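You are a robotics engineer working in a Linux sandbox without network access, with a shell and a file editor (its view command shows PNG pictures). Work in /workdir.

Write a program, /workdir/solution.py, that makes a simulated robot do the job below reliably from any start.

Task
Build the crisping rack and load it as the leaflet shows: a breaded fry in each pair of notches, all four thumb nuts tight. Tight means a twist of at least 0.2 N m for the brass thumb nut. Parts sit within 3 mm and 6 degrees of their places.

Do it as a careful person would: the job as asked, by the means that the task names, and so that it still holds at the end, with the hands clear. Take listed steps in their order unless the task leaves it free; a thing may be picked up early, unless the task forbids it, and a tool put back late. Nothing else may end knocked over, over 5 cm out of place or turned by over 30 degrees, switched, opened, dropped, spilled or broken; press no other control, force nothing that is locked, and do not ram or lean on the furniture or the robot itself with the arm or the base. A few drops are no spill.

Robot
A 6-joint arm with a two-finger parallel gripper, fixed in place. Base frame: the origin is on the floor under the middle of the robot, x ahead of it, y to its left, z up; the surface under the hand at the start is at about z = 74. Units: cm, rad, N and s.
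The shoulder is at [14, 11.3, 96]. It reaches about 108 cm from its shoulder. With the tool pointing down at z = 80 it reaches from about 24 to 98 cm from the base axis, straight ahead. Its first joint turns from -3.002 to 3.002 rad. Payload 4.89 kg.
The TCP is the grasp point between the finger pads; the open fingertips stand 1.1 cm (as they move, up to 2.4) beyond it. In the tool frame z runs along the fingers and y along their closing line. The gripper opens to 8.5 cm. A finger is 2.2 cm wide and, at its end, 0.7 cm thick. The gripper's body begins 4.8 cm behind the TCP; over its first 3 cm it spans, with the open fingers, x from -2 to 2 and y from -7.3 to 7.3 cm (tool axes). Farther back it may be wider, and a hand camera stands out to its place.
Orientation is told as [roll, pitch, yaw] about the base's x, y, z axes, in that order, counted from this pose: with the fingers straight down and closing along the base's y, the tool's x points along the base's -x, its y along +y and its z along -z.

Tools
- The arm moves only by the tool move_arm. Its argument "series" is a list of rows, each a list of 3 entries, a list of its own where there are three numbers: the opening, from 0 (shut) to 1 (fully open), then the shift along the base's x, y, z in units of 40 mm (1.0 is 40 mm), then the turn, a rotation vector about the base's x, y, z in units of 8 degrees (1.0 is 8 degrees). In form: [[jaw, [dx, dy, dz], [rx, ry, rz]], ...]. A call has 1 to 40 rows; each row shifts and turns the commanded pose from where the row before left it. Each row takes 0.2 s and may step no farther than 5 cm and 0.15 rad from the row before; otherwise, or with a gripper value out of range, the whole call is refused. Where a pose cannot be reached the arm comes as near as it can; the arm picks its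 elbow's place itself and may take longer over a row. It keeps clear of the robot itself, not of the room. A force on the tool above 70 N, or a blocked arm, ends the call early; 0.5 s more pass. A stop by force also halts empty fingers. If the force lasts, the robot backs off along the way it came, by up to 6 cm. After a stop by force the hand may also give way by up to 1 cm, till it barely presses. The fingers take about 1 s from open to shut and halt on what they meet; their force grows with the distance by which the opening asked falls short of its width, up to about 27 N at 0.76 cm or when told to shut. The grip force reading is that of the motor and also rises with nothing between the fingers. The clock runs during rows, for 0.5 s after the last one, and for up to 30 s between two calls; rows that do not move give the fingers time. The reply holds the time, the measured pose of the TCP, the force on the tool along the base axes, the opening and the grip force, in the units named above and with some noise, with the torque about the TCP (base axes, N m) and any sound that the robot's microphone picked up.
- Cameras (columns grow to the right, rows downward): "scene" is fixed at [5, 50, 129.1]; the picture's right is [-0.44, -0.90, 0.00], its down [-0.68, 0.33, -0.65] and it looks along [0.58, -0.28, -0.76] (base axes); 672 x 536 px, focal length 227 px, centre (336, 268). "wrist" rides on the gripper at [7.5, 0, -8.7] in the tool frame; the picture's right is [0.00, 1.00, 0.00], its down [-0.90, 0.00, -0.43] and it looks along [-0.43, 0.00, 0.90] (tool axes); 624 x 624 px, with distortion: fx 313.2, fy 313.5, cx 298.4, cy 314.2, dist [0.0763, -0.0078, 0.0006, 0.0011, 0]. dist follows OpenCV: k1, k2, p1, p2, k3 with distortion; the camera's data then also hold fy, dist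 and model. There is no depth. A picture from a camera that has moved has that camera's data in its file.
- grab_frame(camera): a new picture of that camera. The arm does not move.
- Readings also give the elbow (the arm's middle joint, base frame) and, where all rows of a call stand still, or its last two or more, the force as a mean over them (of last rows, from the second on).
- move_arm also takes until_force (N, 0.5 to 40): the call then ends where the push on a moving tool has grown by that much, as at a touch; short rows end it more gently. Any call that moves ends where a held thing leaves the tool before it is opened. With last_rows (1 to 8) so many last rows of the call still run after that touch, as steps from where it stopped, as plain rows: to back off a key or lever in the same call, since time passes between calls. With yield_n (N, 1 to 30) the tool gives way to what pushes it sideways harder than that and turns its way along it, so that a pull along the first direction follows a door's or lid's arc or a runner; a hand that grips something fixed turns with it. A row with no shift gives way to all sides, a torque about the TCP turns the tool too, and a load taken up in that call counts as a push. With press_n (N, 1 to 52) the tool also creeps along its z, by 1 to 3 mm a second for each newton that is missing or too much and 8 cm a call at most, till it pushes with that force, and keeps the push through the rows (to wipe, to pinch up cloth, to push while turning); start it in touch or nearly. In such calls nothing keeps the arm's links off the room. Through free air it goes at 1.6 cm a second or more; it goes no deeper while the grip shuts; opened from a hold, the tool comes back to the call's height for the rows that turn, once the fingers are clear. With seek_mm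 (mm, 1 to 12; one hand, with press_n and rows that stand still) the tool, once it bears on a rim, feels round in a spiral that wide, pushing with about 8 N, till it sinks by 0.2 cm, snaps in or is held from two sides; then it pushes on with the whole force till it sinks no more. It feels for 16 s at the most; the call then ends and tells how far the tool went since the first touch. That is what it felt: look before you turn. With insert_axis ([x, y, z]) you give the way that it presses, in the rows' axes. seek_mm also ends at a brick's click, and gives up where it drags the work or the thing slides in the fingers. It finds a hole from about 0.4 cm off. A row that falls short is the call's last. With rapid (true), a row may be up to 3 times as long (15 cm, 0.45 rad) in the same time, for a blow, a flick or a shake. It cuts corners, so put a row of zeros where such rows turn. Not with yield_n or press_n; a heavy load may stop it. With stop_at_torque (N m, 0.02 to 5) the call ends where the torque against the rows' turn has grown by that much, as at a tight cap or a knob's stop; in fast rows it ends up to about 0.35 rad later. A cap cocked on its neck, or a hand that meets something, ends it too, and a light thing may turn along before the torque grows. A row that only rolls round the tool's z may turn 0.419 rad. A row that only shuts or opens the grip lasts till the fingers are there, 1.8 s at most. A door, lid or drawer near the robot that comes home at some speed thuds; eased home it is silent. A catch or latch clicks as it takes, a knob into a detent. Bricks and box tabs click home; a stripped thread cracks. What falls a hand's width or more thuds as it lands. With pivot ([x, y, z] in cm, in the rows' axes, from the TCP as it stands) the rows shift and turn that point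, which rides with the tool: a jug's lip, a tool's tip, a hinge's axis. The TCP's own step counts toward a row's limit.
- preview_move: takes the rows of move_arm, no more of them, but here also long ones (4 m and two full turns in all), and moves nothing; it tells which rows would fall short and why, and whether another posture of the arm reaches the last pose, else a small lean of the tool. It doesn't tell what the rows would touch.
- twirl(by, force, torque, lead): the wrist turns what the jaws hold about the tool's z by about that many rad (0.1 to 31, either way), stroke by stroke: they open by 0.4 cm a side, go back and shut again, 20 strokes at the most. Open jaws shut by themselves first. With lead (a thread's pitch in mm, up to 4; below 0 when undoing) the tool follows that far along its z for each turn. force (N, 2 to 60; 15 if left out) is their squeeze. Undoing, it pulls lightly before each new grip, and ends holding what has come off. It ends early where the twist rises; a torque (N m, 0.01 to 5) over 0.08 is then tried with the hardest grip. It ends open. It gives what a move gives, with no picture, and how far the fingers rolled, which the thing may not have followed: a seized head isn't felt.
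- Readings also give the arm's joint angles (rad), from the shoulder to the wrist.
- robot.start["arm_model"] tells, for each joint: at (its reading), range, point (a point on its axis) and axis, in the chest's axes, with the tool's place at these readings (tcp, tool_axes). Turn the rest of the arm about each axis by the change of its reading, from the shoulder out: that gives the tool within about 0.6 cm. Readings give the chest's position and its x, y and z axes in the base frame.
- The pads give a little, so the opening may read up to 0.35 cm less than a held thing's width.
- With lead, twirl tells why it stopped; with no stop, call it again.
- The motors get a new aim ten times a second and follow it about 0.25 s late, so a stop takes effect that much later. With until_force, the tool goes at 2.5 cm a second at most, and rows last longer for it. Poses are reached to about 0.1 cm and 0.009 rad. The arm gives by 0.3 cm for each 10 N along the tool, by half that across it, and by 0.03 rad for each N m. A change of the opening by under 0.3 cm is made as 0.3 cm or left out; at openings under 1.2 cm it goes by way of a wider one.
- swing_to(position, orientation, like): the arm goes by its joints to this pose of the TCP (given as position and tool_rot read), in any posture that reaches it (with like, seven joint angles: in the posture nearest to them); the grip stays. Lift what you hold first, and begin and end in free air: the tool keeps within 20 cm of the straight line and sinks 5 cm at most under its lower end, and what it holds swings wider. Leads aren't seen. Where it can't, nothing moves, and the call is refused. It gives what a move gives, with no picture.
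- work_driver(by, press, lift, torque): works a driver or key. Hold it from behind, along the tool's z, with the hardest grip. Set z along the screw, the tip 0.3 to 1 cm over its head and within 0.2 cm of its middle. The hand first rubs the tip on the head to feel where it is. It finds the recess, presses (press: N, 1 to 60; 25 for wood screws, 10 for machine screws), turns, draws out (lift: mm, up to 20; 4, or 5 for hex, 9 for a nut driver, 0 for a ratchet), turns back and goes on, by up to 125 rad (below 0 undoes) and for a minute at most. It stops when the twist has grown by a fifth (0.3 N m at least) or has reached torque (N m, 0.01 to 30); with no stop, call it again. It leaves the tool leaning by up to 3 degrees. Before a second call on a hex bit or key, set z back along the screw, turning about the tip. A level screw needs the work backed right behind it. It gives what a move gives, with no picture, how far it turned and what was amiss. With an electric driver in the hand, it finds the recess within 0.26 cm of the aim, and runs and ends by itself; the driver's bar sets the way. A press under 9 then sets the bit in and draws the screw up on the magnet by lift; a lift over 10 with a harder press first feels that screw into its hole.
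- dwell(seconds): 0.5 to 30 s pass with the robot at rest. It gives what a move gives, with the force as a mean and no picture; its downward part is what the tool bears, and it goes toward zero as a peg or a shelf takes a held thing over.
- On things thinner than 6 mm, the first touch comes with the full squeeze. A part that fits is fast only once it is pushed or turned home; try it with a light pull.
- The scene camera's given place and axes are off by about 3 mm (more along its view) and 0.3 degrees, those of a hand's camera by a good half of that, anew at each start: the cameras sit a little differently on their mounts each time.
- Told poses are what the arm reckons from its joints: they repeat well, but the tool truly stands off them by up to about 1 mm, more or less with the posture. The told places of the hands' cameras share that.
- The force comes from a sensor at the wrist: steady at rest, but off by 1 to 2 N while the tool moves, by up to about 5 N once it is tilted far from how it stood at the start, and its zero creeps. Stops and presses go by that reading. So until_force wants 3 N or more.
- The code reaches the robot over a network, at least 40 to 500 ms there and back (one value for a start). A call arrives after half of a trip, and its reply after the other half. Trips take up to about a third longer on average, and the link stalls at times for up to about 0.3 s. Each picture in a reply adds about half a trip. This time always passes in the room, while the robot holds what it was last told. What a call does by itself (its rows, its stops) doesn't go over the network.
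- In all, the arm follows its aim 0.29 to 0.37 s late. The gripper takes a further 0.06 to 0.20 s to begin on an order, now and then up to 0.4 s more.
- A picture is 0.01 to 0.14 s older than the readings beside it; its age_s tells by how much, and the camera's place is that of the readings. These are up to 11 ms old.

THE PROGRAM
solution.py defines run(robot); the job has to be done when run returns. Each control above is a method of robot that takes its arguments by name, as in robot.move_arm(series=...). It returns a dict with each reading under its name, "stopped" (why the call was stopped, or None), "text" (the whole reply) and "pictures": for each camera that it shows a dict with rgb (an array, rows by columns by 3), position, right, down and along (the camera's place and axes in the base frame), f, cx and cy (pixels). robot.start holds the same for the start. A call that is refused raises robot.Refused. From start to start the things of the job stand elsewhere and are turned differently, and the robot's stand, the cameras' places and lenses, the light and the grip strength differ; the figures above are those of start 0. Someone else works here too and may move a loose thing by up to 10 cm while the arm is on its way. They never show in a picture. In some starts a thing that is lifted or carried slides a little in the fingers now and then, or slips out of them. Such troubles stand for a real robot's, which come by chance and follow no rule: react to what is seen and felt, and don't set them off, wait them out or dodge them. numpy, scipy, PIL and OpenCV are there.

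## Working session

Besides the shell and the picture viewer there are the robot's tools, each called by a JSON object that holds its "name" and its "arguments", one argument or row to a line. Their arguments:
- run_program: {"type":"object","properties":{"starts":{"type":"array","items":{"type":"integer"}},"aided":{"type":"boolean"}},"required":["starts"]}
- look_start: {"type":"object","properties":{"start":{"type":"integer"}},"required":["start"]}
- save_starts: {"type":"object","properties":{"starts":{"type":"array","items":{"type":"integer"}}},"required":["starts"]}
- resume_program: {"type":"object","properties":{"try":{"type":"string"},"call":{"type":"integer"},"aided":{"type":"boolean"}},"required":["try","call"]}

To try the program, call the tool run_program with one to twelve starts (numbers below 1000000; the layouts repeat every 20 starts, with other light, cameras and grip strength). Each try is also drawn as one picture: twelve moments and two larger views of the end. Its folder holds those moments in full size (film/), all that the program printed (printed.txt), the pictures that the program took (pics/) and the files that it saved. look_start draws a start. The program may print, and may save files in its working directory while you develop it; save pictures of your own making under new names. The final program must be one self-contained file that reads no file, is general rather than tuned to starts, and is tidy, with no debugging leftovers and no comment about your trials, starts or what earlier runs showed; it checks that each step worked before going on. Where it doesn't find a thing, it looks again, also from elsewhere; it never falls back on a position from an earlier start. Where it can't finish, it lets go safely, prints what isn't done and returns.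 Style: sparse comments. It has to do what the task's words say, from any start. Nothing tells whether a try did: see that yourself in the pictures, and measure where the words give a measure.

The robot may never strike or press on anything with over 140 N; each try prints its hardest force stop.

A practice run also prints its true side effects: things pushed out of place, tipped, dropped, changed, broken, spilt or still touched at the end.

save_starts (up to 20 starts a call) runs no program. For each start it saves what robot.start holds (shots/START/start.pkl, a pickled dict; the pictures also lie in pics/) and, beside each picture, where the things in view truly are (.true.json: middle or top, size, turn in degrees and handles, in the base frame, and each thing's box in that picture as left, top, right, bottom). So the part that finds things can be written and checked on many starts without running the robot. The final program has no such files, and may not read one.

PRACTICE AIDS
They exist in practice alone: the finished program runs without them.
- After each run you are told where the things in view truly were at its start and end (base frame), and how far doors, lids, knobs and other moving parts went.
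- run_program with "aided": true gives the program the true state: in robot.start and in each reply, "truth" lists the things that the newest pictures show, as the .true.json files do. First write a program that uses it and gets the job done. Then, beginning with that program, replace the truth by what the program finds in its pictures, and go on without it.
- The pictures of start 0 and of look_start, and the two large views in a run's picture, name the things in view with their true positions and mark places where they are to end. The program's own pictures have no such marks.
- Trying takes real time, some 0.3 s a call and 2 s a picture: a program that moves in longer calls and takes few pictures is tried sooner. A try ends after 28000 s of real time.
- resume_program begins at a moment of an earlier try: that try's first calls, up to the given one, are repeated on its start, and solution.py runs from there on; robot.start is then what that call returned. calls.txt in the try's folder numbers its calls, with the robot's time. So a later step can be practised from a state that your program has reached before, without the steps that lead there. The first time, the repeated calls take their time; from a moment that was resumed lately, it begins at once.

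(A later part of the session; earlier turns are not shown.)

{"name": "run_program", "arguments": {
  "starts": [19,39,4,11],
  "aided": true
}}

```text
start 19: the program ran to its end; ended at 558 s after 199 calls; force stops 0; side effects: rack fry4 broken; picture: runs/013_start19/film.png
truly, at the start (base frame, cm): drip pan middle [58.1, -23.6, 79.6], turned -87.0 degrees; notched rail middle [41.9, 3.0, 74.9], turned -88.0 degrees; rack spacer middle [77.4, 18.3, 76.0], turned 41.0 degrees; notched rail middle [47.0, 5.5, 74.9], turned -91.0 degrees; rack spacer middle [66.2, -4.6, 76.0], turned -162.0 degrees; notched rail middle [51.8, 8.3, 74.9], turned 87.0 degrees; rack spacer middle [81.7, 4.9, 76.0], turned 34.0 degrees; notched rail middle [61.7, 7.1, 74.9], turned -89.0 degrees; rack spacer middle [37.0, 8.6, 76.0], turned -75.0 degrees; breaded fry middle [52.6, -50.8, 75.3], turned -93.0 degrees; breaded fry middle [52.1, -56.0, 75.3], turned -97.0 degrees; breaded fry middle [51.6, -61.1, 75.3], turned -94.0 degrees; breaded fry middle [51.2, -66.3, 75.3], turned -98.0 degrees; breaded fry middle [65.9, -52.0, 75.3], turned -96.0 degrees; breaded fry middle [65.5, -57.2, 75.3], turned -92.0 degrees; breaded fry middle [65.0, -62.3, 75.3], turned -97.0 degrees
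truly, at the end (base frame, cm): drip pan middle [58.1, -23.6, 79.6], turned -87.0 degrees; notched rail middle [41.9, 3.0, 74.9], turned -88.0 degrees; rack spacer middle [77.4, 18.3, 76.0], turned 41.0 degrees; notched rail middle [47.0, 5.5, 74.9], turned -91.0 degrees; rack spacer middle [66.2, -4.6, 76.0], turned -162.0 degrees; notched rail middle [51.8, 8.3, 74.9], turned 87.0 degrees; rack spacer middle [81.7, 4.9, 76.0], turned 34.0 degrees; notched rail middle [61.7, 7.1, 74.9], turned -89.0 degrees; rack spacer middle [37.0, 8.6, 76.0], turned -75.0 degrees; breaded fry middle [52.6, -50.8, 75.3], turned -94.0 degrees; breaded fry middle [52.1, -55.9, 75.3], turned -96.0 degrees; breaded fry middle [51.7, -61.1, 75.3], turned -94.0 degrees; breaded fry middle [51.2, -66.3, 75.3], turned -98.0 degrees; breaded fry middle [65.9, -52.1, 75.3], turned -96.0 degrees; breaded fry middle [65.5, -57.3, 75.3], turned -92.0 degrees; breaded fry middle [65.0, -62.3, 75.3], turned -97.0 degrees

start 39: the program ran to its end; ended at 577 s after 199 calls; force stops 0; side effects: none; picture: runs/013_start39/film.png
truly, at the start (base frame, cm): drip pan middle [58.1, -23.6, 79.6], turned -87.0 degrees; notched rail middle [41.9, 2.9, 74.9], turned -88.0 degrees; rack spacer middle [77.4, 18.3, 76.0], turned 41.0 degrees; notched rail middle [47.0, 5.5, 74.9], turned -91.0 degrees; rack spacer middle [66.2, -4.6, 76.0], turned -162.0 degrees; notched rail middle [51.8, 8.3, 74.9], turned 87.0 degrees; rack spacer middle [81.7, 4.9, 76.0], turned 34.0 degrees; notched rail middle [61.7, 7.0, 74.9], turned -89.0 degrees; rack spacer middle [37.0, 8.6, 76.0], turned -75.0 degrees; breaded fry middle [52.6, -50.8, 75.3], turned -93.0 degrees; breaded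 fry middle [52.1, -56.0, 75.3], turned -97.0 degrees; breaded fry middle [51.6, -61.2, 75.3], turned -94.0 degrees; breaded fry middle [51.2, -66.3, 75.3], turned -98.0 degrees; breaded fry middle [65.9, -52.0, 75.3], turned -96.0 degrees; breaded fry middle [65.4, -57.2, 75.3], turned -92.0 degrees; breaded fry middle [65.0, -62.4, 75.3], turned -97.0 degrees
truly, at the end (base frame, cm): drip pan middle [58.1, -23.6, 79.6], turned -87.0 degrees; notched rail middle [41.9, 2.9, 74.9], turned -88.0 degrees; rack spacer middle [77.4, 18.3, 76.0], turned 41.0 degrees; notched rail middle [47.0, 5.5, 74.9], turned -91.0 degrees; rack spacer middle [66.2, -4.6, 76.0], turned -162.0 degrees; notched rail middle [51.8, 8.3, 74.9], turned 87.0 degrees; rack spacer middle [81.7, 4.9, 76.0], turned 34.0 degrees; notched rail middle [61.7, 7.0, 74.9], turned -89.0 degrees; rack spacer middle [37.0, 8.6, 76.0], turned -75.0 degrees; breaded fry middle [52.6, -50.8, 75.3], turned -93.0 degrees; breaded fry middle [52.0, -55.9, 75.3], turned -97.0 degrees; breaded fry middle [51.6, -61.2, 75.3], turned -94.0 degrees; breaded fry middle [51.1, -66.4, 75.3], turned -98.0 degrees; breaded fry middle [65.9, -52.1, 75.3], turned -96.0 degrees; breaded fry middle [65.5, -57.3, 75.3], turned -92.0 degrees; breaded fry middle [65.0, -62.4, 75.3], turned -97.0 degrees

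start 4: the program ran to its end; ended at 624 s after 189 calls; force stops 0; side effects: none; picture: runs/013_start4/film.png
truly, at the start (base frame, cm): drip pan middle [47.8, 27.6, 79.6], turned -41.0 degrees; notched rail middle [16.2, 41.8, 74.9], turned -48.0 degrees; rack spacer middle [8.9, 40.0, 76.0], turned -132.0 degrees; notched rail middle [31.1, 64.9, 74.9], turned 84.0 degrees; rack spacer middle [34.7, 51.3, 76.0], turned -30.0 degrees; notched rail middle [21.8, 45.7, 74.9], turned -53.0 degrees; rack spacer middle [13.2, 37.8, 76.0], turned -76.0 degrees; notched rail middle [25.9, 51.3, 74.9], turned -46.0 degrees; rack spacer middle [27.7, 29.6, 76.0], turned 171.0 degrees; breaded fry middle [58.1, -2.6, 75.3], turned -38.0 degrees; breaded fry middle [62.1, -5.9, 75.3], turned -42.0 degrees; breaded fry middle [66.1, -9.2, 75.3], turned -39.0 degrees; breaded fry middle [70.1, -12.5, 75.3], turned -43.0 degrees; breaded fry middle [66.6, 7.8, 75.3], turned -41.0 degrees; breaded fry middle [70.6, 4.4, 75.3], turned -37.0 degrees; breaded fry middle [74.6, 1.1, 75.3], turned -42.0 degrees
truly, at the end (base frame, cm): drip pan middle [47.8, 27.6, 79.6], turned -41.0 degrees; notched rail middle [16.2, 41.8, 74.9], turned -48.0 degrees; rack spacer middle [8.9, 40.0, 76.0], turned -132.0 degrees; notched rail middle [31.1, 64.9, 74.9], turned 84.0 degrees; rack spacer middle [34.7, 51.3, 76.0], turned -30.0 degrees; notched rail middle [21.8, 45.7, 74.9], turned -53.0 degrees; rack spacer middle [13.2, 37.8, 76.0], turned -76.0 degrees; notched rail middle [25.9, 51.3, 74.9], turned -46.0 degrees; rack spacer middle [27.7, 29.6, 76.0], turned 171.0 degrees; breaded fry middle [58.1, -2.6, 75.3], turned -39.0 degrees; breaded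 fry middle [62.1, -5.9, 75.3], turned -42.0 degrees; breaded fry middle [66.1, -9.2, 75.3], turned -40.0 degrees; breaded fry middle [70.2, -12.5, 75.3], turned -42.0 degrees; breaded fry middle [66.7, 7.7, 75.3], turned -41.0 degrees; breaded fry middle [70.7, 4.5, 75.3], turned -37.0 degrees; breaded fry middle [74.6, 1.1, 75.3], turned -42.0 degrees

start 11: the program ran to its end; ended at 561 s after 199 calls; force stops 0; side effects: none; picture: runs/013_start11/film.png
truly, at the start (base frame, cm): drip pan middle [51.7, 17.7, 79.6], turned -138.0 degrees; notched rail middle [19.3, 30.7, 74.9], turned -44.0 degrees; rack spacer middle [32.6, 61.6, 76.0], turned 53.0 degrees; notched rail middle [20.3, 38.5, 74.9], turned -43.0 degrees; rack spacer middle [52.1, 42.1, 76.0], turned -62.0 degrees; notched rail middle [28.6, 39.9, 74.9], turned -48.0 degrees; rack spacer middle [59.8, 42.1, 76.0], turned 142.0 degrees; notched rail middle [34.8, 45.0, 74.9], turned -58.0 degrees; rack spacer middle [53.6, 55.8, 76.0], turned -57.0 degrees; breaded fry middle [56.1, -1.0, 75.3], turned -46.0 degrees; breaded fry middle [59.6, -4.8, 75.3], turned -50.0 degrees; breaded fry middle [63.1, -8.7, 75.3], turned -47.0 degrees; breaded fry middle [66.6, -12.6, 75.3], turned -51.0 degrees; breaded fry middle [66.1, 8.0, 75.3], turned -49.0 degrees; breaded fry middle [69.6, 4.1, 75.3], turned -45.0 degrees; breaded fry middle [73.1, 0.3, 75.3], turned -50.0 degrees
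truly, at the end (base frame, cm): drip pan middle [51.7, 17.7, 79.6], turned -138.0 degrees; notched rail middle [19.3, 30.7, 74.9], turned -44.0 degrees; rack spacer middle [32.6, 61.6, 76.0], turned 53.0 degrees; notched rail middle [20.3, 38.5, 74.9], turned -43.0 degrees; rack spacer middle [52.1, 42.1, 76.0], turned -62.0 degrees; notched rail middle [28.6, 39.9, 74.9], turned -48.0 degrees; rack spacer middle [59.8, 42.1, 76.0], turned 142.0 degrees; notched rail middle [34.8, 45.0, 74.9], turned -58.0 degrees; rack spacer middle [53.6, 55.8, 76.0], turned -57.0 degrees; breaded fry middle [56.1, -1.0, 75.3], turned -46.0 degrees; breaded fry middle [59.5, -4.8, 75.3], turned -51.0 degrees; breaded fry middle [63.1, -8.7, 75.3], turned -48.0 degrees; breaded fry middle [66.6, -12.7, 75.3], turned -51.0 degrees; breaded fry middle [66.1, 7.8, 75.3], turned -49.0 degrees; breaded fry middle [69.6, 4.1, 75.3], turned -44.0 degrees; breaded fry middle [73.1, 0.3, 75.3], turned -50.0 degrees
```

```bash
cd /workdir && for s in 19 39 4 11; do echo "== $s"; cat runs/013_start$s/log.txt | cut -c1-600; done
```

```text
== 19
[1.62] 2.56/0.1! 1.68/0.0 1.68/0.1 1.68/0.1 1.68/0.0 1.68/0.1 1.68/0.2 1.68/0.0 1.68/0.2 1.68/0.1 1.68/0.1 1.68/0.0 1.68/0.1 1.68/0.0 1.68/0.0 1.68/0.0 1.60/1.0 1.64/0.3 1.64/0.5 1.64/0.0 1.64/0.0 1.64/0.1 1.64/0.1 1.64/0.1 1.64/0.1 1.64/0.2 1.64/0.1 1.64/0.1 1.64/0.0 1.64/0.0
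[2.1, 1.62] 2.60/1.0 1.60/0.1 1.60/0.0 1.60/0.0 1.60/0.0 1.60/0.1 1.60/0.0 1.60/0.0 1.60/0.0 1.60/0.0 1.60/0.0 1.60/0.0 1.60/0.1 1.60/0.1 1.60/0.1 1.60/0.1 1.60/0.2 1.60/0.0 1.60/0.1 1.60/0.0 1.60/0.0 1.60/0.1 1.60/0.1 1.60/0.1 1.60/0.0 1.60/0.0 1.60/0.1 1.60/0.1 1.60/0.2 1.60/0.0
[2.1, 1.62] 1.76/3.4 1.76/3.8 1.60/0.1! 1.60/0.4 1.60/0.0 1.60/0.5 1.60/0.1 1.64/0.4 1.64/0.1 1.60/0.0 1.60/0.1 1.60/0.0 1.64/0.2 1.64/0.1 1.64/0.0 1.64/0.0 1.64/0.1 1.64/0.0 1.64/0.0 1.64/0.0 1.64/0.1 1.60/0.0 1.60/0.1 1.64/0.3 1.64/0.1 1.60/0.1 1.60/0.0 1.64/0.0 1.64/0.0 1.64/0.1
[1.62] 1.60/0.1! 1.60/0.0 1.60/0.0 1.60/0.1 1.60/0.1 1.60/0.1 1.60/0.0 1.60/0.0 1.60/0.1 1.60/0.0 1.60/0.0 1.60/0.2 1.60/0.1 1.60/0.1 1.60/0.2 1.60/0.0 1.60/0.0 1.60/0.2 1.60/0.0 1.60/0.0 1.60/0.1 1.60/0.0 1.60/0.1 1.60/0.0 1.60/0.1 1.60/0.0 1.60/0.0 1.60/0.1 1.60/0.2 1.60/0.2
[2.0, 1.68] 1.76/1.3 1.76/3.0 1.81/0.3! 1.72/0.4 1.72/0.1 1.72/0.0 1.72/0.6 1.72/0.3 1.68/1.7 1.72/0.9 1.72/0.3 1.72/0.1 1.72/0.0 1.72/0.0 1.72/0.1 1.72/0.1 1.72/0.3 1.72/0.1 1.72/0.1 1.72/0.0 1.76/1.1 1.72/0.1 1.72/0.2 1.72/0.1 1.72/0.0 1.76/0.5 1.68/1.7 1.72/0.5 1.72/0.7 1.72/0.1
[1.68] 1.81/0.3! 1.72/0.0 1.72/0.0 1.72/0.0 1.72/0.1 1.72/0.0 1.72/0.2 1.72/0.0 1.72/0.6 1.72/0.0 1.72/0.1 1.72/0.0 1.72/0.0 1.72/0.0 1.72/0.1 1.72/0.0 1.72/0.2 1.72/0.2 1.72/0.0 1.72/0.0 1.72/0.1 1.72/0.0 1.72/0.1 1.72/0.0 1.72/0.1 1.72/0.0 1.72/0.0 1.72/0.1 1.72/0.0 1.72/0.1
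== 39
[1.62] 1.76/3.5 1.76/3.5 1.76/3.0 1.76/3.1 1.76/3.4 1.76/3.0 1.76/3.3 1.76/3.2 1.76/3.1 1.76/3.0 1.76/2.8 1.76/2.8 1.76/3.0 1.76/3.6 1.76/3.2 1.76/3.3 1.76/3.1 1.76/3.1 1.76/3.7 1.76/3.3 1.76/3.6 1.76/3.6 1.76/2.9 1.76/3.6 1.76/3.3 1.76/3.4 1.76/4.0 1.76/3.4 1.76/3.7 1.76/3.6
[2.1, 1.62] 1.76/2.8 1.76/3.2 1.76/2.5 1.76/3.8 1.76/3.7 1.76/3.5 1.76/3.5 1.76/3.4 1.76/3.3 1.76/3.4 1.76/3.9 1.76/2.9 1.76/3.5 1.76/3.5 1.76/3.4 1.76/3.4 1.76/3.6 1.76/3.6 1.76/3.6 1.76/3.9 1.76/3.2 1.83/0.8! 1.64/0.0 1.68/0.1 1.64/0.0 1.64/0.1 1.64/0.0 1.64/0.1 1.64/0.1 1.68/0.1
[2.1, 1.62] 1.76/3.6 1.76/3.8 1.76/3.1 1.76/3.3 1.76/3.7 1.76/3.7 1.76/2.7 1.76/3.0 1.76/2.9 1.76/3.4 1.76/2.8 1.76/3.6 1.64/0.0! 1.64/0.2 1.64/0.1 1.64/0.1 1.64/0.0 1.64/0.1 1.64/0.1 1.64/0.1 1.68/0.1 1.64/0.1 1.60/0.1 1.64/0.2 1.64/0.1 1.64/0.0 1.64/0.1 1.64/0.1 1.64/0.0 1.64/0.0
[1.62] 1.64/0.1! 1.64/0.1 1.64/0.1 1.64/0.1 1.64/0.1 1.64/0.0 1.64/0.1 1.64/0.0 1.64/0.1 1.64/0.1 1.64/0.0 1.64/0.0 1.64/0.1 1.64/0.0 1.68/0.1 1.68/0.2 1.68/0.0 1.68/0.0 1.68/0.2 1.68/0.1 1.68/0.0 1.68/0.0 1.68/0.0 1.68/0.2 1.68/0.0 1.68/0.1 1.68/0.0 1.68/0.1 1.68/0.0 1.68/0.0
[2.0, 1.68] 1.76/2.2 1.76/3.0 1.76/1.7 1.76/2.2 1.76/2.3 1.76/0.0! 1.72/0.1 1.64/0.4 1.68/0.2 1.68/0.4 1.68/0.1 1.68/0.0 1.68/0.1 1.68/0.1 1.72/0.1 1.72/0.1 1.72/0.0 1.72/0.2 1.72/0.1 1.72/0.2 1.72/0.1 1.72/0.0 1.72/0.0 1.68/0.0 1.68/0.0 1.68/0.1 1.68/0.2 1.68/0.1 1.68/0.1 1.72/0.0
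[1.68] 1.76/1.5 1.76/2.6 1.76/3.1 1.76/1.5 1.76/2.4 1.76/2.7 1.76/1.1 1.76/2.0 1.76/3.3 1.76/1.1 1.76/2.8 1.76/2.6 1.81/1.2 1.76/2.3 1.76/2.2 1.76/1.1 1.76/2.0 1.76/3.3 1.76/1.2 1.76/2.3 1.76/2.5 1.76/1.3 1.76/2.6 1.76/3.1 1.81/1.2 1.76/2.7 1.76/3.7 1.81/1.0 1.76/2.0 1.76/2.7
== 4
[1.62] 1.76/2.9 1.76/2.7 1.76/3.6 1.76/2.7 1.76/3.4 1.76/2.5 1.76/3.1 1.76/2.5 1.76/3.4 1.76/2.4 1.76/2.5 1.76/2.9 1.76/2.6 1.76/2.4 1.76/3.1 1.76/2.8 1.76/2.6 1.88/1.4! 1.60/0.1 1.63/0.4 1.63/0.1 1.63/0.1 1.63/0.0 1.63/0.1 1.63/0.0 1.63/0.1 1.63/0.0 1.63/0.1 1.63/0.0 1.63/0.1
[2.1, 1.62] 1.73/3.1! 1.76/2.8 1.76/2.4 1.76/2.4 1.76/3.1 1.76/2.1 1.76/2.7 1.76/2.3 1.76/2.4 1.76/2.8 1.76/3.0 1.76/1.9 1.76/2.5 1.76/2.6 1.76/2.3 1.76/3.0 1.76/2.6 1.76/2.3 1.76/2.6 1.76/2.3 1.76/1.9 1.76/2.7 1.76/2.4 1.76/2.6 1.73/1.9!
[2.1, 1.62] 1.76/3.3 1.76/2.6 1.76/2.9 1.76/2.7 1.76/2.7 1.76/3.7 1.76/2.8 1.76/3.3 1.76/3.8 1.76/2.5 1.76/3.3 1.76/2.7 1.76/2.8 1.76/2.6 1.76/3.4 2.08/1.2! 1.68/1.6 1.68/2.3 1.73/0.4 1.68/1.8 1.68/2.3 1.68/2.1 1.68/2.3 1.68/2.6 1.73/1.7!
[1.62] 1.76/2.8 1.76/2.8 1.73/2.9 1.76/3.1 1.76/2.1 1.76/2.3 1.76/2.4 1.76/2.5 1.76/2.9 1.76/2.0 1.76/1.9 1.76/2.3 1.76/2.4 1.76/2.4 1.73/2.4 1.73/2.3 1.73/2.4 1.76/2.5 1.76/1.8 1.76/2.8 1.76/2.6 1.76/2.0 1.76/2.2 1.76/2.9 1.76/1.7 1.76/2.4 1.76/2.3 1.76/2.4 1.76/2.4 1.76/1.9
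[2.0, 1.68] 1.73/0.0! 1.68/0.0 1.68/0.2 1.73/0.1 1.73/0.0 1.73/0.0 1.73/0.0 1.73/0.0 1.68/0.0 1.68/0.1 1.68/0.5 1.68/0.0 1.73/0.2 1.73/0.0 1.73/0.1 1.73/0.2 1.73/0.1 1.73/0.1 1.68/0.0 1.68/0.0 1.68/0.2 1.68/0.0 1.73/0.1 1.73/0.0 1.73/0.1 1.73/0.1 1.73/0.6 1.73/0.1 1.73/0.1 1.73/0.0
[1.68] 1.88/0.6! 1.73/0.2 1.73/1.6 1.76/1.0 1.73/1.6 1.76/0.2 1.73/2.0 1.73/0.5 1.73/2.1 1.73/0.6 1.73/1.4 1.76/1.1 1.73/1.1 1.73/0.8 1.73/1.7 1.73/1.3 1.73/1.7 1.76/0.5 1.73/1.7 1.73/0.7 1.73/0.1 1.73/1.5 1.76/0.4 1.73/0.0 1.73/1.2 1.73/0.6 1.73/1.8 1.73/0.5 1.73/1.2 1.73/0.0
== 11
[1.62] 1.77/3.9 1.77/3.3 1.77/2.8 1.77/2.5 1.77/2.4 1.77/2.9 1.77/2.3 1.77/3.0 1.77/2.8 1.77/2.7 1.77/2.5 1.77/2.5 1.77/2.8 1.77/2.4 1.77/3.2 1.77/2.0 1.77/2.9 1.77/2.4 1.77/2.8 1.77/2.5 1.77/2.4 1.77/2.7 1.77/2.2 1.77/2.4 1.77/3.4 1.77/2.6 1.77/2.5 1.77/2.2 1.77/3.1 1.77/2.2
[2.1, 1.62] 1.77/2.5 1.77/2.9 1.77/2.7 1.77/2.4 1.77/2.8 1.77/2.6 1.77/3.1 1.77/2.4 1.77/2.7 1.77/3.0 1.77/2.0 1.77/2.6 1.77/2.6 1.77/3.0 1.77/2.7 1.77/2.6 1.77/3.6 1.77/3.1 1.77/2.8 1.77/2.3 1.77/2.6 1.77/2.6 1.77/2.6 1.77/2.6 1.77/2.7 1.77/3.2 1.77/2.4 1.77/2.4 1.77/2.5 1.77/3.0
[2.1, 1.62] 1.77/2.6 1.77/3.5 1.77/3.2 1.77/3.0 1.77/2.5 1.77/2.6 1.77/3.7 1.77/3.2 1.77/2.8 1.77/2.6 1.77/3.3 1.77/2.6 1.77/3.3 1.77/3.6 1.77/3.3 1.77/2.9 1.77/2.8 1.77/2.5 1.77/3.0 1.77/3.0 1.77/2.6 1.77/2.5 1.77/3.3 1.77/2.8 1.77/2.8 1.77/2.9 1.77/2.7 1.77/2.6 1.77/3.0 1.77/3.3
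[1.62] 1.77/3.2 1.77/2.6 1.77/2.5 1.77/2.3 1.77/2.5 1.77/2.5 1.77/3.1 1.77/3.0 1.77/2.8 1.77/2.6 1.77/2.4 1.77/3.0 1.77/2.4 1.77/2.8 1.77/2.9 1.77/2.3 1.77/2.6 1.77/2.5 1.77/2.7 1.77/2.2 1.77/2.8 1.77/2.9 1.77/2.5 1.77/2.2 1.77/2.7 1.77/2.3 1.77/2.8 1.77/2.4 1.77/3.2 1.77/2.2
[2.0, 1.68] 1.77/2.5 1.77/2.3 1.77/2.8 1.77/2.6 1.77/2.6 1.77/2.6 1.77/2.9 1.77/2.9 1.77/2.9 1.77/2.9 1.77/2.9 1.77/2.5 1.77/3.0 1.77/0.9 1.77/1.1 1.77/2.4 1.77/2.2 1.77/2.8 1.80/0.9 1.77/2.4 1.77/2.7 1.77/2.5 1.77/2.9 1.77/2.5 1.77/3.0 1.77/2.7 1.77/2.5 1.77/2.9 1.77/2.6 1.77/2.5
[1.68] 1.77/2.9 1.77/3.2 1.77/2.4 1.77/2.3 1.77/2.7 1.77/2.2 1.77/2.2 1.77/2.6 1.77/2.6 1.77/2.2 1.77/2.3 1.77/2.7 1.77/3.2 1.77/2.5 1.77/2.8 1.77/2.5 1.77/3.0 1.77/2.7 1.77/2.4 1.77/2.8 1.77/1.9 1.77/2.8 1.77/2.2 1.77/3.3 1.77/3.0 1.77/2.2 1.77/3.1 1.77/3.0 1.77/2.6 1.77/2.6
```

```bash
cd /workdir && wc -l dev/p*.py && cat dev/p1_head.py dev/p2a_view.py
```

```text
   81 dev/p1_head.py
  210 dev/p2a_view.py
   95 dev/p2b_parts.py
  166 dev/p2c_find.py
  135 dev/p3_arm.py
  537 dev/p4_job.py
   84 dev/p9_dev.py
 1308 total
"""Builds the crisping rack and loads it. Units: cm, rad, N. Poses are 4 x 4 matrices."""
import itertools

import cv2
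import numpy as np
from scipy.spatial import cKDTree
from scipy.spatial.transform import Rotation

TABLE = 74.0
UP = np.array([0.0, 0.0, 1.0])
FINGERS_DOWN = np.diag([-1.0, 1.0, -1.0])
FULL_GAP = 8.5


class Trouble(Exception):
    pass


def pose(p=(0, 0, 0), yaw=0.0, pitch=0.0, roll=0.0):
    T = np.eye(4)
    T[:3, :3] = Rotation.from_euler("xyz", [roll, pitch, yaw]).as_matrix()
    T[:3, 3] = p
    return T


def tool_pose(p, yaw, lean=0.0):
    """The hand camera looks towards yaw; a positive lean points the fingers that way too."""
    T = pose(p, yaw, -lean)
    T[:3, :3] = T[:3, :3] @ FINGERS_DOWN
    return T


def nudge(v):
    T = np.eye(4)
    T[:3, :3] = Rotation.from_rotvec(v[3:]).as_matrix()
    T[:3, 3] = v[:3]
    return T


def shifted(T, d):
    T = T.copy()
    T[:3, 3] += d
    return T


def at_height(T, z):
    return shifted(T, UP * (z - T[2, 3]))


def apply(T, points):
    return np.asarray(points, float) @ T[:3, :3].T + T[:3, 3]


def inv(T):
    return np.linalg.inv(T)


def unit(v):
    return v / np.maximum(np.linalg.norm(v, axis=-1, keepdims=True), 1e-9)


def heading(a):
    return np.array([np.cos(a), np.sin(a), 0.0])


def wrap(a, period=2 * np.pi):
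    return (a + period / 2) % period - period / 2


def yaw_of(T):
    """The turn about the vertical, read from the y axis, which leaning leaves alone."""
    return np.arctan2(-T[0, 1], T[1, 1])


def apart(a, b):
    return float(np.hypot(a[0] - b[0], a[1] - b[1]))


def tip_reach(gap):
    """How far the fingertips stand beyond the TCP."""
    return float(np.interp(gap, [2.5, 3.4, 5.1, 7.0, 8.5], [2.42, 2.36, 2.12, 1.65, 1.12]))


def box(x, y, z):
    return np.array(list(itertools.product(x, y, z)), float)


def ring(radius, z, centre=(0, 0), n=24):
    a = np.arange(n) * 2 * np.pi / n
    return np.stack([centre[0] + radius * np.cos(a), centre[1] + radius * np.sin(a), np.full(n, z)], 1)


def hand_boxes(gap):
    """Fingers, linkage and palm as (x, y, z) ranges in the tool frame."""
    g, tip = gap / 2, tip_reach(gap)
    half = [((-1.1, 1.1), (g, g + 0.75), (tip - 1.0, tip)),
            ((-1.1, 1.1), (g, g + 1.4), (tip - 4.2, tip - 0.6)),
            ((-1.4, 1.4), (g, g + 3.1), (tip - 6.0, tip - 4.2)),
            ((-2.0, 2.0), (min(g, 2.5), 7.3), (-7.8, tip - 6.0)),
            ((-2.0, 2.0), (0.0, 3.0), (-7.8, -4.8))]
    return half + [(x, (-y[1], -y[0]), z) for x, y, z in half]


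LIGHT = np.array([1.0, 1.0, 1.0]) / 3
BLUE = np.array([-1.0, 0.0, 1.0])
RED = np.array([1.0, -1.0, 0.0])
YELLOW = np.array([0.0, 1.0, -1.0])


def camera_pose(picture):
    T = pose(picture["position"])
    axes = np.array([picture["right"], picture["down"], picture["along"]], float).T
    T[:3, :3] = Rotation.from_matrix(axes).as_matrix()
    return T


class View:
    """A white-balanced picture with its camera. Pixels that the hand covers are not free."""

    def __init__(self, picture, tool=None, gap=FULL_GAP, mount=np.eye(4)):
        self.told = camera_pose(picture)
        self.tool = tool
        self.focal = np.array([picture["f"], picture.get("fy", picture["f"])], float)
        self.centre = np.array([picture["cx"], picture["cy"]], float)
        self.dist = np.array(picture.get("dist", np.zeros(5)), float)
        self.remount(mount)
        rgb = np.asarray(picture["rgb"], np.float32)
        self.size = np.array(rgb.shape[1::-1])
        self.free = np.ones(rgb.shape[:2], np.uint8)
        if tool is not None:
            for ranges in hand_boxes(gap):
                corners = self.project(apply(tool, box(*ranges)))
                cv2.fillConvexPoly(self.free, cv2.convexHull(corners.clip(-2000, 2000).astype(np.int32)), 0)
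            self.free = cv2.erode(self.free, np.ones((3, 3), np.uint8))
        pixels = rgb[::4, ::4].reshape(-1, 3)
        level = pixels.mean(1)
        grey = pixels[(np.ptp(pixels, axis=1) < 0.3 * level) & (level > 55) & (level < 235)]
        if len(grey) > 500:
            rgb = rgb / np.median(grey / grey.mean(1, keepdims=True), axis=0)
        self.rgb = cv2.GaussianBlur(rgb, (0, 0), 0.7)

    def remount(self, mount):
        self.pose = self.told @ mount
        self.eye = self.pose[:3, 3]

    def project(self, points):
        q = (np.asarray(points, float) - self.eye) @ self.pose[:3, :3]
        depth = np.maximum(q[..., 2], 1e-3)
        x, y = (q[..., 0] / depth).clip(-2.5, 2.5), (q[..., 1] / depth).clip(-2.5, 2.5)
        k1, k2, p1, p2, k3 = self.dist
        r = x * x + y * y
        near = np.minimum(r, 3.0)
        gain = 1 + near * (k1 + near * (k2 + near * k3))
        bent = np.stack([x * gain + 2 * p1 * x * y + p2 * (r + 2 * x * x),
                         y * gain + 2 * p2 * x * y + p1 * (r + 2 * y * y)], -1)
        return bent * self.focal + self.centre

    def scale(self, point):
        """Pixels to the centimetre there."""
        return self.focal[0] / np.linalg.norm(np.asarray(point) - self.eye, axis=-1)

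    def rays(self, pixels):
        flat = (np.asarray(pixels, float).reshape(-1, 1, 2) - self.centre) / self.focal
        straight = cv2.undistortPoints(flat, np.eye(3), self.dist).reshape(-1, 2)
        return unit(np.c_[straight, np.ones(len(straight))] @ self.pose[:3, :3].T)

    def hit(self, pixels, z):
        d = self.rays(pixels)
        return self.eye + d * ((z - self.eye[2]) / np.minimum(d[:, 2], -1e-3))[:, None]

    def sample(self, pixels, image=None):
        flat = pixels.reshape(len(pixels), -1, 2).astype(np.float32)
        image = self.rgb if image is None else image
        got = cv2.remap(image, flat[..., 0], flat[..., 1], cv2.INTER_LINEAR, borderMode=cv2.BORDER_REPLICATE)
        return got.reshape(pixels.shape[:-1] + image.shape[2:])

    def shows(self, pixels):
        inside = ((pixels >= 2) & (pixels <= self.size - 3)).all(-1)
        return inside & (self.sample(pixels, self.free) > 0)

    def plan(self, centre, z, width, cell):
        """The plane at height z as seen from straight above, and where it is in view."""
        steps = np.arange(-width / 2, width / 2, cell)
        points = np.stack(np.broadcast_arrays(centre[0] + steps[None], centre[1] + steps[:, None], z), -1)
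        pixels = self.project(points)
        return points, self.sample(pixels), self.shows(pixels)


def tint(rgb, cue):
    return rgb @ cue / (2 * rgb @ LIGHT + 30)


def fall(*cues):
    """An edge test: one of these cues is higher inside."""
    def test(inner, outer):
        return np.max([(inner - outer) @ c for c in cues], 0) / ((inner + outer) @ LIGHT + 30).mean(1, keepdims=True)
    return test


def fade(cue):
    """An edge test that shade doesn't fool: the tint is stronger inside."""
    return lambda inner, outer: tint(inner, cue) - tint(outer, cue)


class Outline:
    """The border of a convex patch or solid, with the test and the least contrast that mark it in a picture."""

    def __init__(self, corners, test, contrast, samples, keep=None, rough=0.05):
        self.corners, self.test, self.contrast = corners, test, contrast
        self.samples, self.keep, self.rough = samples, keep, rough

    def trace(self, view, T):
        """Points on the border as this view has it, with its direction there, in the thing's frame."""
        rays = apply(T, self.corners) - view.eye
        flat = rays[:, :2] / np.maximum(-rays[:, 2:], 0.5)
        order = cv2.convexHull((1000 * flat).astype(np.float32), returnPoints=False)[:, 0]
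        order = np.r_[order, order[0]]
        run = np.r_[0, np.cumsum(np.linalg.norm(np.diff(flat[order], axis=0), axis=1))]
        at = np.interp((np.arange(self.samples) + 0.5) / self.samples * run[-1], run, np.arange(len(run)))
        k = np.minimum(at.astype(int), len(order) - 2)
        sides = np.diff(self.corners[order], axis=0)[k]
        points = self.corners[order[k]] + sides * (at - k)[:, None]
        wanted = self.keep(points, apply(inv(T), view.eye)) if self.keep else slice(None)
        return points[wanted], unit(sides)[wanted]


class Edges:
    """Where a view has the outlines of a thing, searched across them from its supposed pose."""

    def __init__(self, view, outlines, T, reach):
        self.view = view
        steps = np.arange(-np.ceil(reach) - 2, np.ceil(reach) + 3)
        found = []
        for outline in outlines:
            points, along = outline.trace(view, T)
            if not len(points):
                continue
            at = view.project(apply(T, points))
            tangent = unit(view.project(apply(T, points + 0.02 * along)) - at)
            normal = np.stack([-tangent[:, 1], tangent[:, 0]], 1)
            lines = at[:, None] + steps[None, :, None] * normal[:, None]
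            colours = view.sample(lines)
            slope = outline.test(colours[:, :-2], colours[:, 2:]) / outline.contrast
            inner = slope[:, 1:-1]
            peak = (inner >= slope[:, :-2]) & (inner >= slope[:, 2:])
            merit = peak * np.tanh(inner.clip(0) / 3) / (1 + (steps[2:-2] / (0.7 * reach)) ** 2)
            k, row = merit.argmax(1), np.arange(len(at))
            a, b, c = slope[row, k], slope[row, k + 1], slope[row, k + 2]
            offset = steps[k + 2] + (0.5 * (a - c) / np.minimum(a - 2 * b + c, -1e-6)).clip(-0.5, 0.5)
            clear = view.shows(lines)
            seen = clear[:, len(steps) // 2] & clear[row, k + 1] & clear[row, k + 3]
            weight = (merit[row, k] > 0) * (b - 0.4).clip(0, 1)
            rough = np.full(len(at), max(0.9, outline.rough * view.scale(T[:3, 3])))
            found.append(np.c_[points, normal, (at * normal).sum(1) + offset, weight, rough][seen])
        found = np.concatenate(found) if found else np.zeros((0, 8))
        self.points, self.normals = found[:, :3], found[:, 3:5]
        self.lines, self.weights, self.rough = found[:, 5:].T

    def misses(self, T):
        return (self.view.project(apply(T, self.points)) * self.normals).sum(1) - self.lines

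    def support(self, T):
        return float(self.weights @ (np.abs(self.misses(T)) < self.rough)), len(self.weights)


def settle(misses, edges, x, spread, slack):
    """Robust least squares from x, with a prior of that spread about zero."""
    weights, rough = np.concatenate([(e.weights, e.rough) for e in edges], axis=1)
    loose = np.flatnonzero(spread)
    x, prior = x.copy(), 1 / spread[loose] ** 2
    r = misses(x)
    J = np.stack([misses(x + 1e-4 * np.eye(len(x))[k]) - r for k in loose], 1) / 1e-4
    step = np.zeros(len(loose))
    for tolerance in (slack, slack, slack / 2, slack / 2, slack / 3):
        w = weights / (1 + ((r + J @ step) / np.maximum(tolerance, rough)) ** 2) ** 2
        step = -np.linalg.solve((J.T * w) @ J + np.diag(prior), (J.T * w) @ r + prior * x[loose])
    x[loose] += step
    return x


def fit(views, outlines, guess, spread, reach):
    """The pose that lays the outlines on the pictures' edges, the share of them found there and the share in view."""
    x, spread = np.zeros(6), np.asarray(spread, float)
    for share in (1.0, 0.6, 0.3, 0.0):
        T = guess @ nudge(x)
        pixels = [max(2.0, max(share * reach, outlines[0].rough) * view.scale(T[:3, 3])) for view in views]
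        edges = [Edges(view, outlines, T, n) for view, n in zip(views, pixels)]
        x = settle(lambda v: np.concatenate([e.misses(guess @ nudge(v)) for e in edges]), edges, x, spread, max(pixels))
    T = guess @ nudge(x)
    found, seen = np.sum([e.support(T) for e in edges], axis=0)
    return T, found / max(seen, 1), seen / len(views) / sum(len(o.trace(views[0], T)[0]) for o in outlines)
```

```bash
cd /workdir && cat dev/p2b_parts.py dev/p2c_find.py
```

```text
POSTS = list(itertools.product((-11.5, 11.5), (-3.6, 3.6)))
POST_TOP = 11.3
NOTCHES = (-6.6, -2.2, 2.2, 6.6)


def pan_outlines():
    tube = [[su * (12.81 + r * np.cos(t)), sv * (6.81 + r * np.sin(t)), 1.6 + 0.25 * np.sin(e)]
            for su, sv in itertools.product((-1, 1), repeat=2) for t in np.linspace(0, np.pi / 2, 7)
            for e in np.linspace(-1.2, 1.2, 9) for r in [1.45 + 0.25 * np.cos(e)]]
    return [Outline(np.array(tube), fall(BLUE), 0.04, 240, keep)
            for keep in (lambda P, eye: np.abs(P[:, 0]) < 13.9, lambda P, eye: np.abs(P[:, 0]) >= 13.9)]


def rail_outlines():
    def lead_in(c):
        def open_above(P, eye):
            exit_at = P[:, 0] + 0.4 * (eye[0] - P[:, 0]) / (eye[2] - P[:, 2])
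            return (np.abs(P[:, 1]) < 0.65) & (np.abs(exit_at - c) < 1.3)
        return Outline(box((c - 1.05, c + 1.05), (-0.7, 0.7), [0.5]), fall(LIGHT, -LIGHT), 0.015, 20, open_above)

    ends = [-10.55] + [c + d for c in NOTCHES for d in (-1.42, 1.42)] + [10.55]
    outlines = [lead_in(c) for c in NOTCHES]
    for span in zip(ends[::2], ends[1::2]):
        outlines.append(Outline(box(span, (-0.7, 0.7), [0.9]), fall(LIGHT, -LIGHT), 0.015, 20,
                                lambda P, eye: np.abs(P[:, 0]) < 10.3))
    for u in (-11.5, 11.5):
        outlines.append(Outline(ring(1.05, 0.9, (u, 0)), fall(LIGHT, -LIGHT), 0.015, 20,
                                lambda P, eye: np.abs(P[:, 0]) > 10.8))
        outlines.append(Outline(ring(0.36, 0.76, (u, 0)), fall(-LIGHT), 0.05, 16))
    return outlines


class NotchSides(Outline):
    """The borders of the notches' sides, which are duller than a rail's level faces."""

    def __init__(self):
        super().__init__(None, fall(-LIGHT), 0.02, 6)

    def trace(self, view, T):
        u, _, z = apply(inv(T), view.eye)
        borders = []
        for c, side in itertools.product(NOTCHES, (-1, 1)):
            behind = side * (u - c) - 1.05
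            if behind < 0.65 * z:
                low = -0.1 if behind < 0 else 0.5
                borders += [(c + 1.42 * side, 0.9, side), (c + 1.05 * side, low, -side)]
        across = np.linspace(-0.5, 0.5, self.samples)
        return (np.array([(x, y, h) for x, h, _ in borders for y in across]),
                np.array([(0.0, way, 0.0) for _, _, way in borders for _ in across]))


def barrel(radius, height):
    return np.r_[ring(radius, -height / 2), ring(radius, height / 2)]


def fry_corners():
    section = np.array([(0.83, 0.61), (0.55, 0.89), (-0.55, 0.89), (-0.83, 0.61)])
    section = np.r_[section, -section]
    return np.concatenate([np.c_[np.full(8, side * x), size * section]
                           for side in (-1, 1) for x, size in ((5.06, 1.0), (5.47, 0.69))])


PAN = pan_outlines()
RAIL = rail_outlines()
HELD_RAIL = [NotchSides(), Outline(box((-10.5, 10.5), (-0.7, 0.7), [0.9]), fall(LIGHT, -LIGHT), 0.015, 80,
                                   lambda P, eye: (np.abs(np.abs(np.abs(P[:, 0]) - 4.4) - 2.2) > 1.5) & (P[:, 0] * eye[0] > 0))]
SPACER = [Outline(barrel(0.93, 4.0), fade(RED), 0.03, 40, rough=0.08),
          Outline(ring(0.95, 2.0), fall(RED, LIGHT), 0.025, 36),
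          Outline(ring(0.38, 1.88), fall(-LIGHT), 0.04, 16, rough=0.08)]
FALLEN_SPACER = [Outline(barrel(0.93, 4.0)[:, ::-1], fade(RED), 0.03, 60, rough=0.1)]
NUT = [Outline(ring(1.38, 0.78), fall(YELLOW, LIGHT), 0.025, 48, rough=0.07),
       Outline(ring(0.31, 0.78), fall(-LIGHT), 0.04, 24)]
FRY = [Outline(fry_corners(), fade(YELLOW), 0.02, 60, lambda P, eye: np.abs(P[:, 0]) < 4.7, 0.13),
       Outline(fry_corners(), fade(YELLOW), 0.02, 300, lambda P, eye: np.abs(P[:, 0]) > 4.9, 0.13)]
FLAT = np.array([0.6, 0.6, 0, 0, 0, 0.1])


def calibrate(views, pan):
    """The hand camera's error on its mount, and the pan's pose, from views of the pan's rim."""
    mount_error, arm_error = [0.15, 0.15, 0.25] + [0.003] * 3, [0.03] * 3 + [0.0006] * 3
    spread = np.array(mount_error + [0.5, 0.5, 0, 0, 0, 0.03] + arm_error * len(views))
    x = np.zeros(len(spread))

    def misses(y):
        for view, own in zip(views, y[12:].reshape(-1, 6)):
            view.remount(nudge(y[:6] + own))
        return np.concatenate([e.misses(pan @ nudge(y[6:12])) for e in edges])

    for reach in (7, 4, 2, 2):
        edges = [Edges(view, PAN, pan @ nudge(x[6:12]), reach) for view in views]
        x = settle(misses, edges, x, spread, reach)
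    weights = np.concatenate([e.weights for e in edges])
    return nudge(x[:6]), pan @ nudge(x[6:12]), weights @ (np.abs(misses(x)) < 0.9) / max(len(weights), 1)


def blobs(mask, points, least, most):
    """The places that each connected patch of a plan covers, for areas in this range (cm2)."""
    cell = apart(points[0, 0], points[0, 1])
    count, labels, stats, _ = cv2.connectedComponentsWithStats(mask.astype(np.uint8))
    for k in range(1, count):
        x, y, w, h, area = stats[k]
        if least <= area * cell ** 2 <= most:
            yield points[y:y + h, x:x + w][labels[y:y + h, x:x + w] == k]


def oblong(points):
    """Middle, direction of the long side, length and width."""
    middle, (a, b), angle = cv2.minAreaRect(points[:, :2].astype(np.float32))
    return np.array(middle), np.radians(angle + 90 * (b > a)), max(a, b), min(a, b)


def ground(view, z, cell):
    """A plan of what lies below the hand camera; for the scene camera, of all that the arm reaches."""
    if view.tool is None:
        return view.plan((20, 0), z, 190, cell)
    return view.plan(view.hit([view.centre - (0, 30)], z)[0], z, min(3.0 * (view.eye[2] - z), 110.0), cell)


def find_pan(view):
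    """Looks for a blue oblong of the pan's size with no blue just round it."""
    cell = 0.5
    points, rgb, shown = ground(view, TABLE + 1.6, cell)
    blue = (shown * np.where(tint(rgb, BLUE) > 0.08, 1, -1)).astype(np.float32)
    grid = np.stack(np.meshgrid(*[np.arange(-37, 38) * cell] * 2, [0.0]), -1)[:, :, 0]
    guesses = []
    for yaw in np.arange(0, np.pi, 0.08):
        outside = (np.abs(apply(pose(yaw=-yaw), grid)[..., :2]) - (14.5, 8.5)).max(-1)
        band = np.where(np.abs(outside) < 1.2, -np.sign(outside), 0)
        score = cv2.filter2D(blue, -1, (band - band.mean()).astype(np.float32), borderType=cv2.BORDER_CONSTANT)
        best = np.unravel_index(score.argmax(), score.shape)
        guesses.append((score[best], at_height(pose(points[best], yaw), TABLE)))
    guesses.sort(key=lambda g: -g[0])
    fits = [fit([view], PAN, T, [1, 1, 0, 0, 0, 0.1], 1.2) for _, T in guesses[:6]]
    T, support, seen = max(fits, key=lambda f: f[1] * f[2])
    return T if support > 0.55 and support * seen > 0.42 else None


def holes(view, z):
    """Dark spots with a lighter ring round them."""
    points, rgb, shown = ground(view, z, 0.1)
    light = cv2.GaussianBlur((rgb @ LIGHT).astype(np.float32), (0, 0), 1.0) + 10
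    hoop = np.zeros((15, 15), np.uint8)
    cv2.circle(hoop, (7, 7), 7, 1)
    depth = cv2.erode(light, hoop) / light * cv2.erode(shown.astype(np.uint8), hoop)
    peaks = (depth > 1.2) & (depth == cv2.dilate(depth, np.ones((11, 11))))
    return points[peaks][np.argsort(-depth[peaks])[:40]]


def colour_at(view, T, points, cue):
    rgb = view.sample(view.project(apply(T, points)))
    return float(np.median(tint(rgb, cue))), float(np.median(rgb @ LIGHT))


def find_rails(view, floor):
    for a, b in itertools.combinations(holes(view, floor + 1.7), 2):
        if abs(apart(a, b) - 23) < 0.7:
            d = b - a
            guess = at_height(pose((a + b) / 2, np.arctan2(d[1], d[0])), floor + 0.9)
            T, support, seen = fit([view], RAIL, guess, FLAT, 0.25)
            if support > 0.72 and seen > 0.6:
                yield T, support


def find_nuts(view, floor):
    for p in holes(view, floor + 1.56):
        T, support, seen = fit([view], NUT, at_height(pose(p), floor + 0.78), FLAT * [1, 1, 0, 0, 0, 0], 0.25)
        yellow, light = colour_at(view, T, ring(1.2, 0.78), YELLOW)
        if support > 0.8 and seen > 0.7 and (yellow > 0.08 or light > 200):
            yield T, support


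def red_patches(view, z):
    points, rgb, shown = ground(view, z, 0.15)
    return blobs(shown & (tint(rgb, RED) > 0.12) & (tint(rgb, RED) > 1.3 * tint(rgb, YELLOW)), points, 1.0, 18)


def find_spacers(view, floor):
    for patch in red_patches(view, floor + 2.0):
        middle = oblong(patch)[0]
        T, support, seen = fit([view], SPACER, pose([*middle, floor + 2.0]), FLAT * [1, 1, 0, 0, 0, 0], 0.5)
        if support > 0.68 and seen > 0.7:
            yield T, support


def find_fallen_spacers(view, floor):
    for patch in red_patches(view, floor + 0.95):
        middle, yaw, _, _ = oblong(patch)
        T, support, seen = max((fit([view], FALLEN_SPACER, pose([*middle, floor + 0.95], yaw + turn), FLAT, 0.5)
                                for turn in (-0.4, 0, 0.4)), key=lambda f: f[1])
        if support > 0.7 and seen > 0.8:
            yield T, support


def find_fries(view, floor):
    points, rgb, shown = ground(view, floor + 0.95, 0.15)
    mask = cv2.morphologyEx((shown & (tint(rgb, YELLOW) > 0.06)).astype(np.uint8), cv2.MORPH_OPEN, np.ones((5, 5)))
    for patch in blobs(mask, points, 10, 55):
        middle, yaw, length, breadth = oblong(patch)
        if 9 < length < 14.5 and breadth < 4.5:
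            T, support, seen = fit([view], FRY, pose([*middle, floor + 0.9], yaw), FLAT, 0.5)
            if support > 0.62 and seen > 0.8:
                yield T, support


def triangulate(views):
    """Places of the features that two of these views share."""
    sift, seen = cv2.SIFT_create(1500, contrastThreshold=0.025), []
    for view in views:
        spots, marks = sift.detectAndCompute((view.rgb @ LIGHT).clip(0, 255).astype(np.uint8), view.free)
        if len(spots) > 2:
            seen.append((view.eye, view.rays([s.pt for s in spots]), marks))
    places = [np.zeros((0, 3))]
    for (a, rays_a, marks_a), (b, rays_b, marks_b) in itertools.combinations(seen, 2):
        matches = cv2.BFMatcher().knnMatch(marks_a, marks_b, 2)
        pairs = [(m.queryIdx, m.trainIdx) for m, other in matches if m.distance < 0.8 * other.distance]
        i, j = np.array(pairs, int).reshape(-1, 2).T
        u, w = rays_a[i], rays_b[j]
        n = np.cross(u, w)
        sine = np.linalg.norm(n, axis=1) + 1e-6
        s = (np.cross(b - a, w) * n).sum(1) / sine ** 2
        places.append((a + u * s[:, None])[(sine > 0.14) & (s > 8) & (np.abs(n @ (b - a)) < 0.003 * s * sine)])
    return np.concatenate(places)


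class Leaflet:
    """The board that leans on the table, as a wedge. Its frame has x along its foot and y behind it."""
    WIDTH, HEIGHT = 42.0, 30.5

    def __init__(self, points):
        middle = points.mean(0)
        normal = np.linalg.svd(points - middle, full_matrices=False)[2][2]
        normal *= np.sign(normal[2])
        self.front = unit(normal * [1, 1, 0])
        self.lean = np.arcsin(normal[2])
        foot = middle + (self.front * np.tan(self.lean) - UP) * (middle[2] - TABLE)
        self.frame = pose(foot, np.arctan2(self.front[0], -self.front[1]))
        along = apply(inv(self.frame), points)[:, 0]
        self.ends = min(along.min(), along.max() - self.WIDTH), max(along.max(), along.min() + self.WIDTH)
        top, depth = self.HEIGHT * np.cos(self.lean), self.HEIGHT * np.sin(self.lean)
        face = [(x, s * depth, s * top) for x in np.linspace(*self.ends, 40) for s in np.linspace(0, 1, 24)]
        sides = [(x, y, s * top) for x in self.ends for s in np.linspace(0, 1, 18) for y in np.arange(s * depth, depth + 8, 1.5)]
        self.points = apply(self.frame, face + sides)

    def hides(self, p):
        x, y, z = apply(inv(self.frame), p)
        return self.ends[0] + 3 < x < self.ends[1] - 3 and y > 0


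def find_leaflet(views):
    points = triangulate(views)
    points = points[points[:, 2] > TABLE + 2]
    if len(points) < 40:
        return None
    trios = points[np.random.default_rng(0).integers(len(points), size=(400, 3))]
    normals = unit(np.cross(trios[:, 1] - trios[:, 0], trios[:, 2] - trios[:, 0]))
    on = np.abs(((points - trios[:, :1]) * normals[:, None]).sum(-1)) < 0.3
    on &= (np.abs(np.abs(normals[:, 2:]) - 0.5) < 0.25)
    best = on[on.sum(1).argmax()]
    return Leaflet(points[best]) if best.sum() >= 30 else None
```

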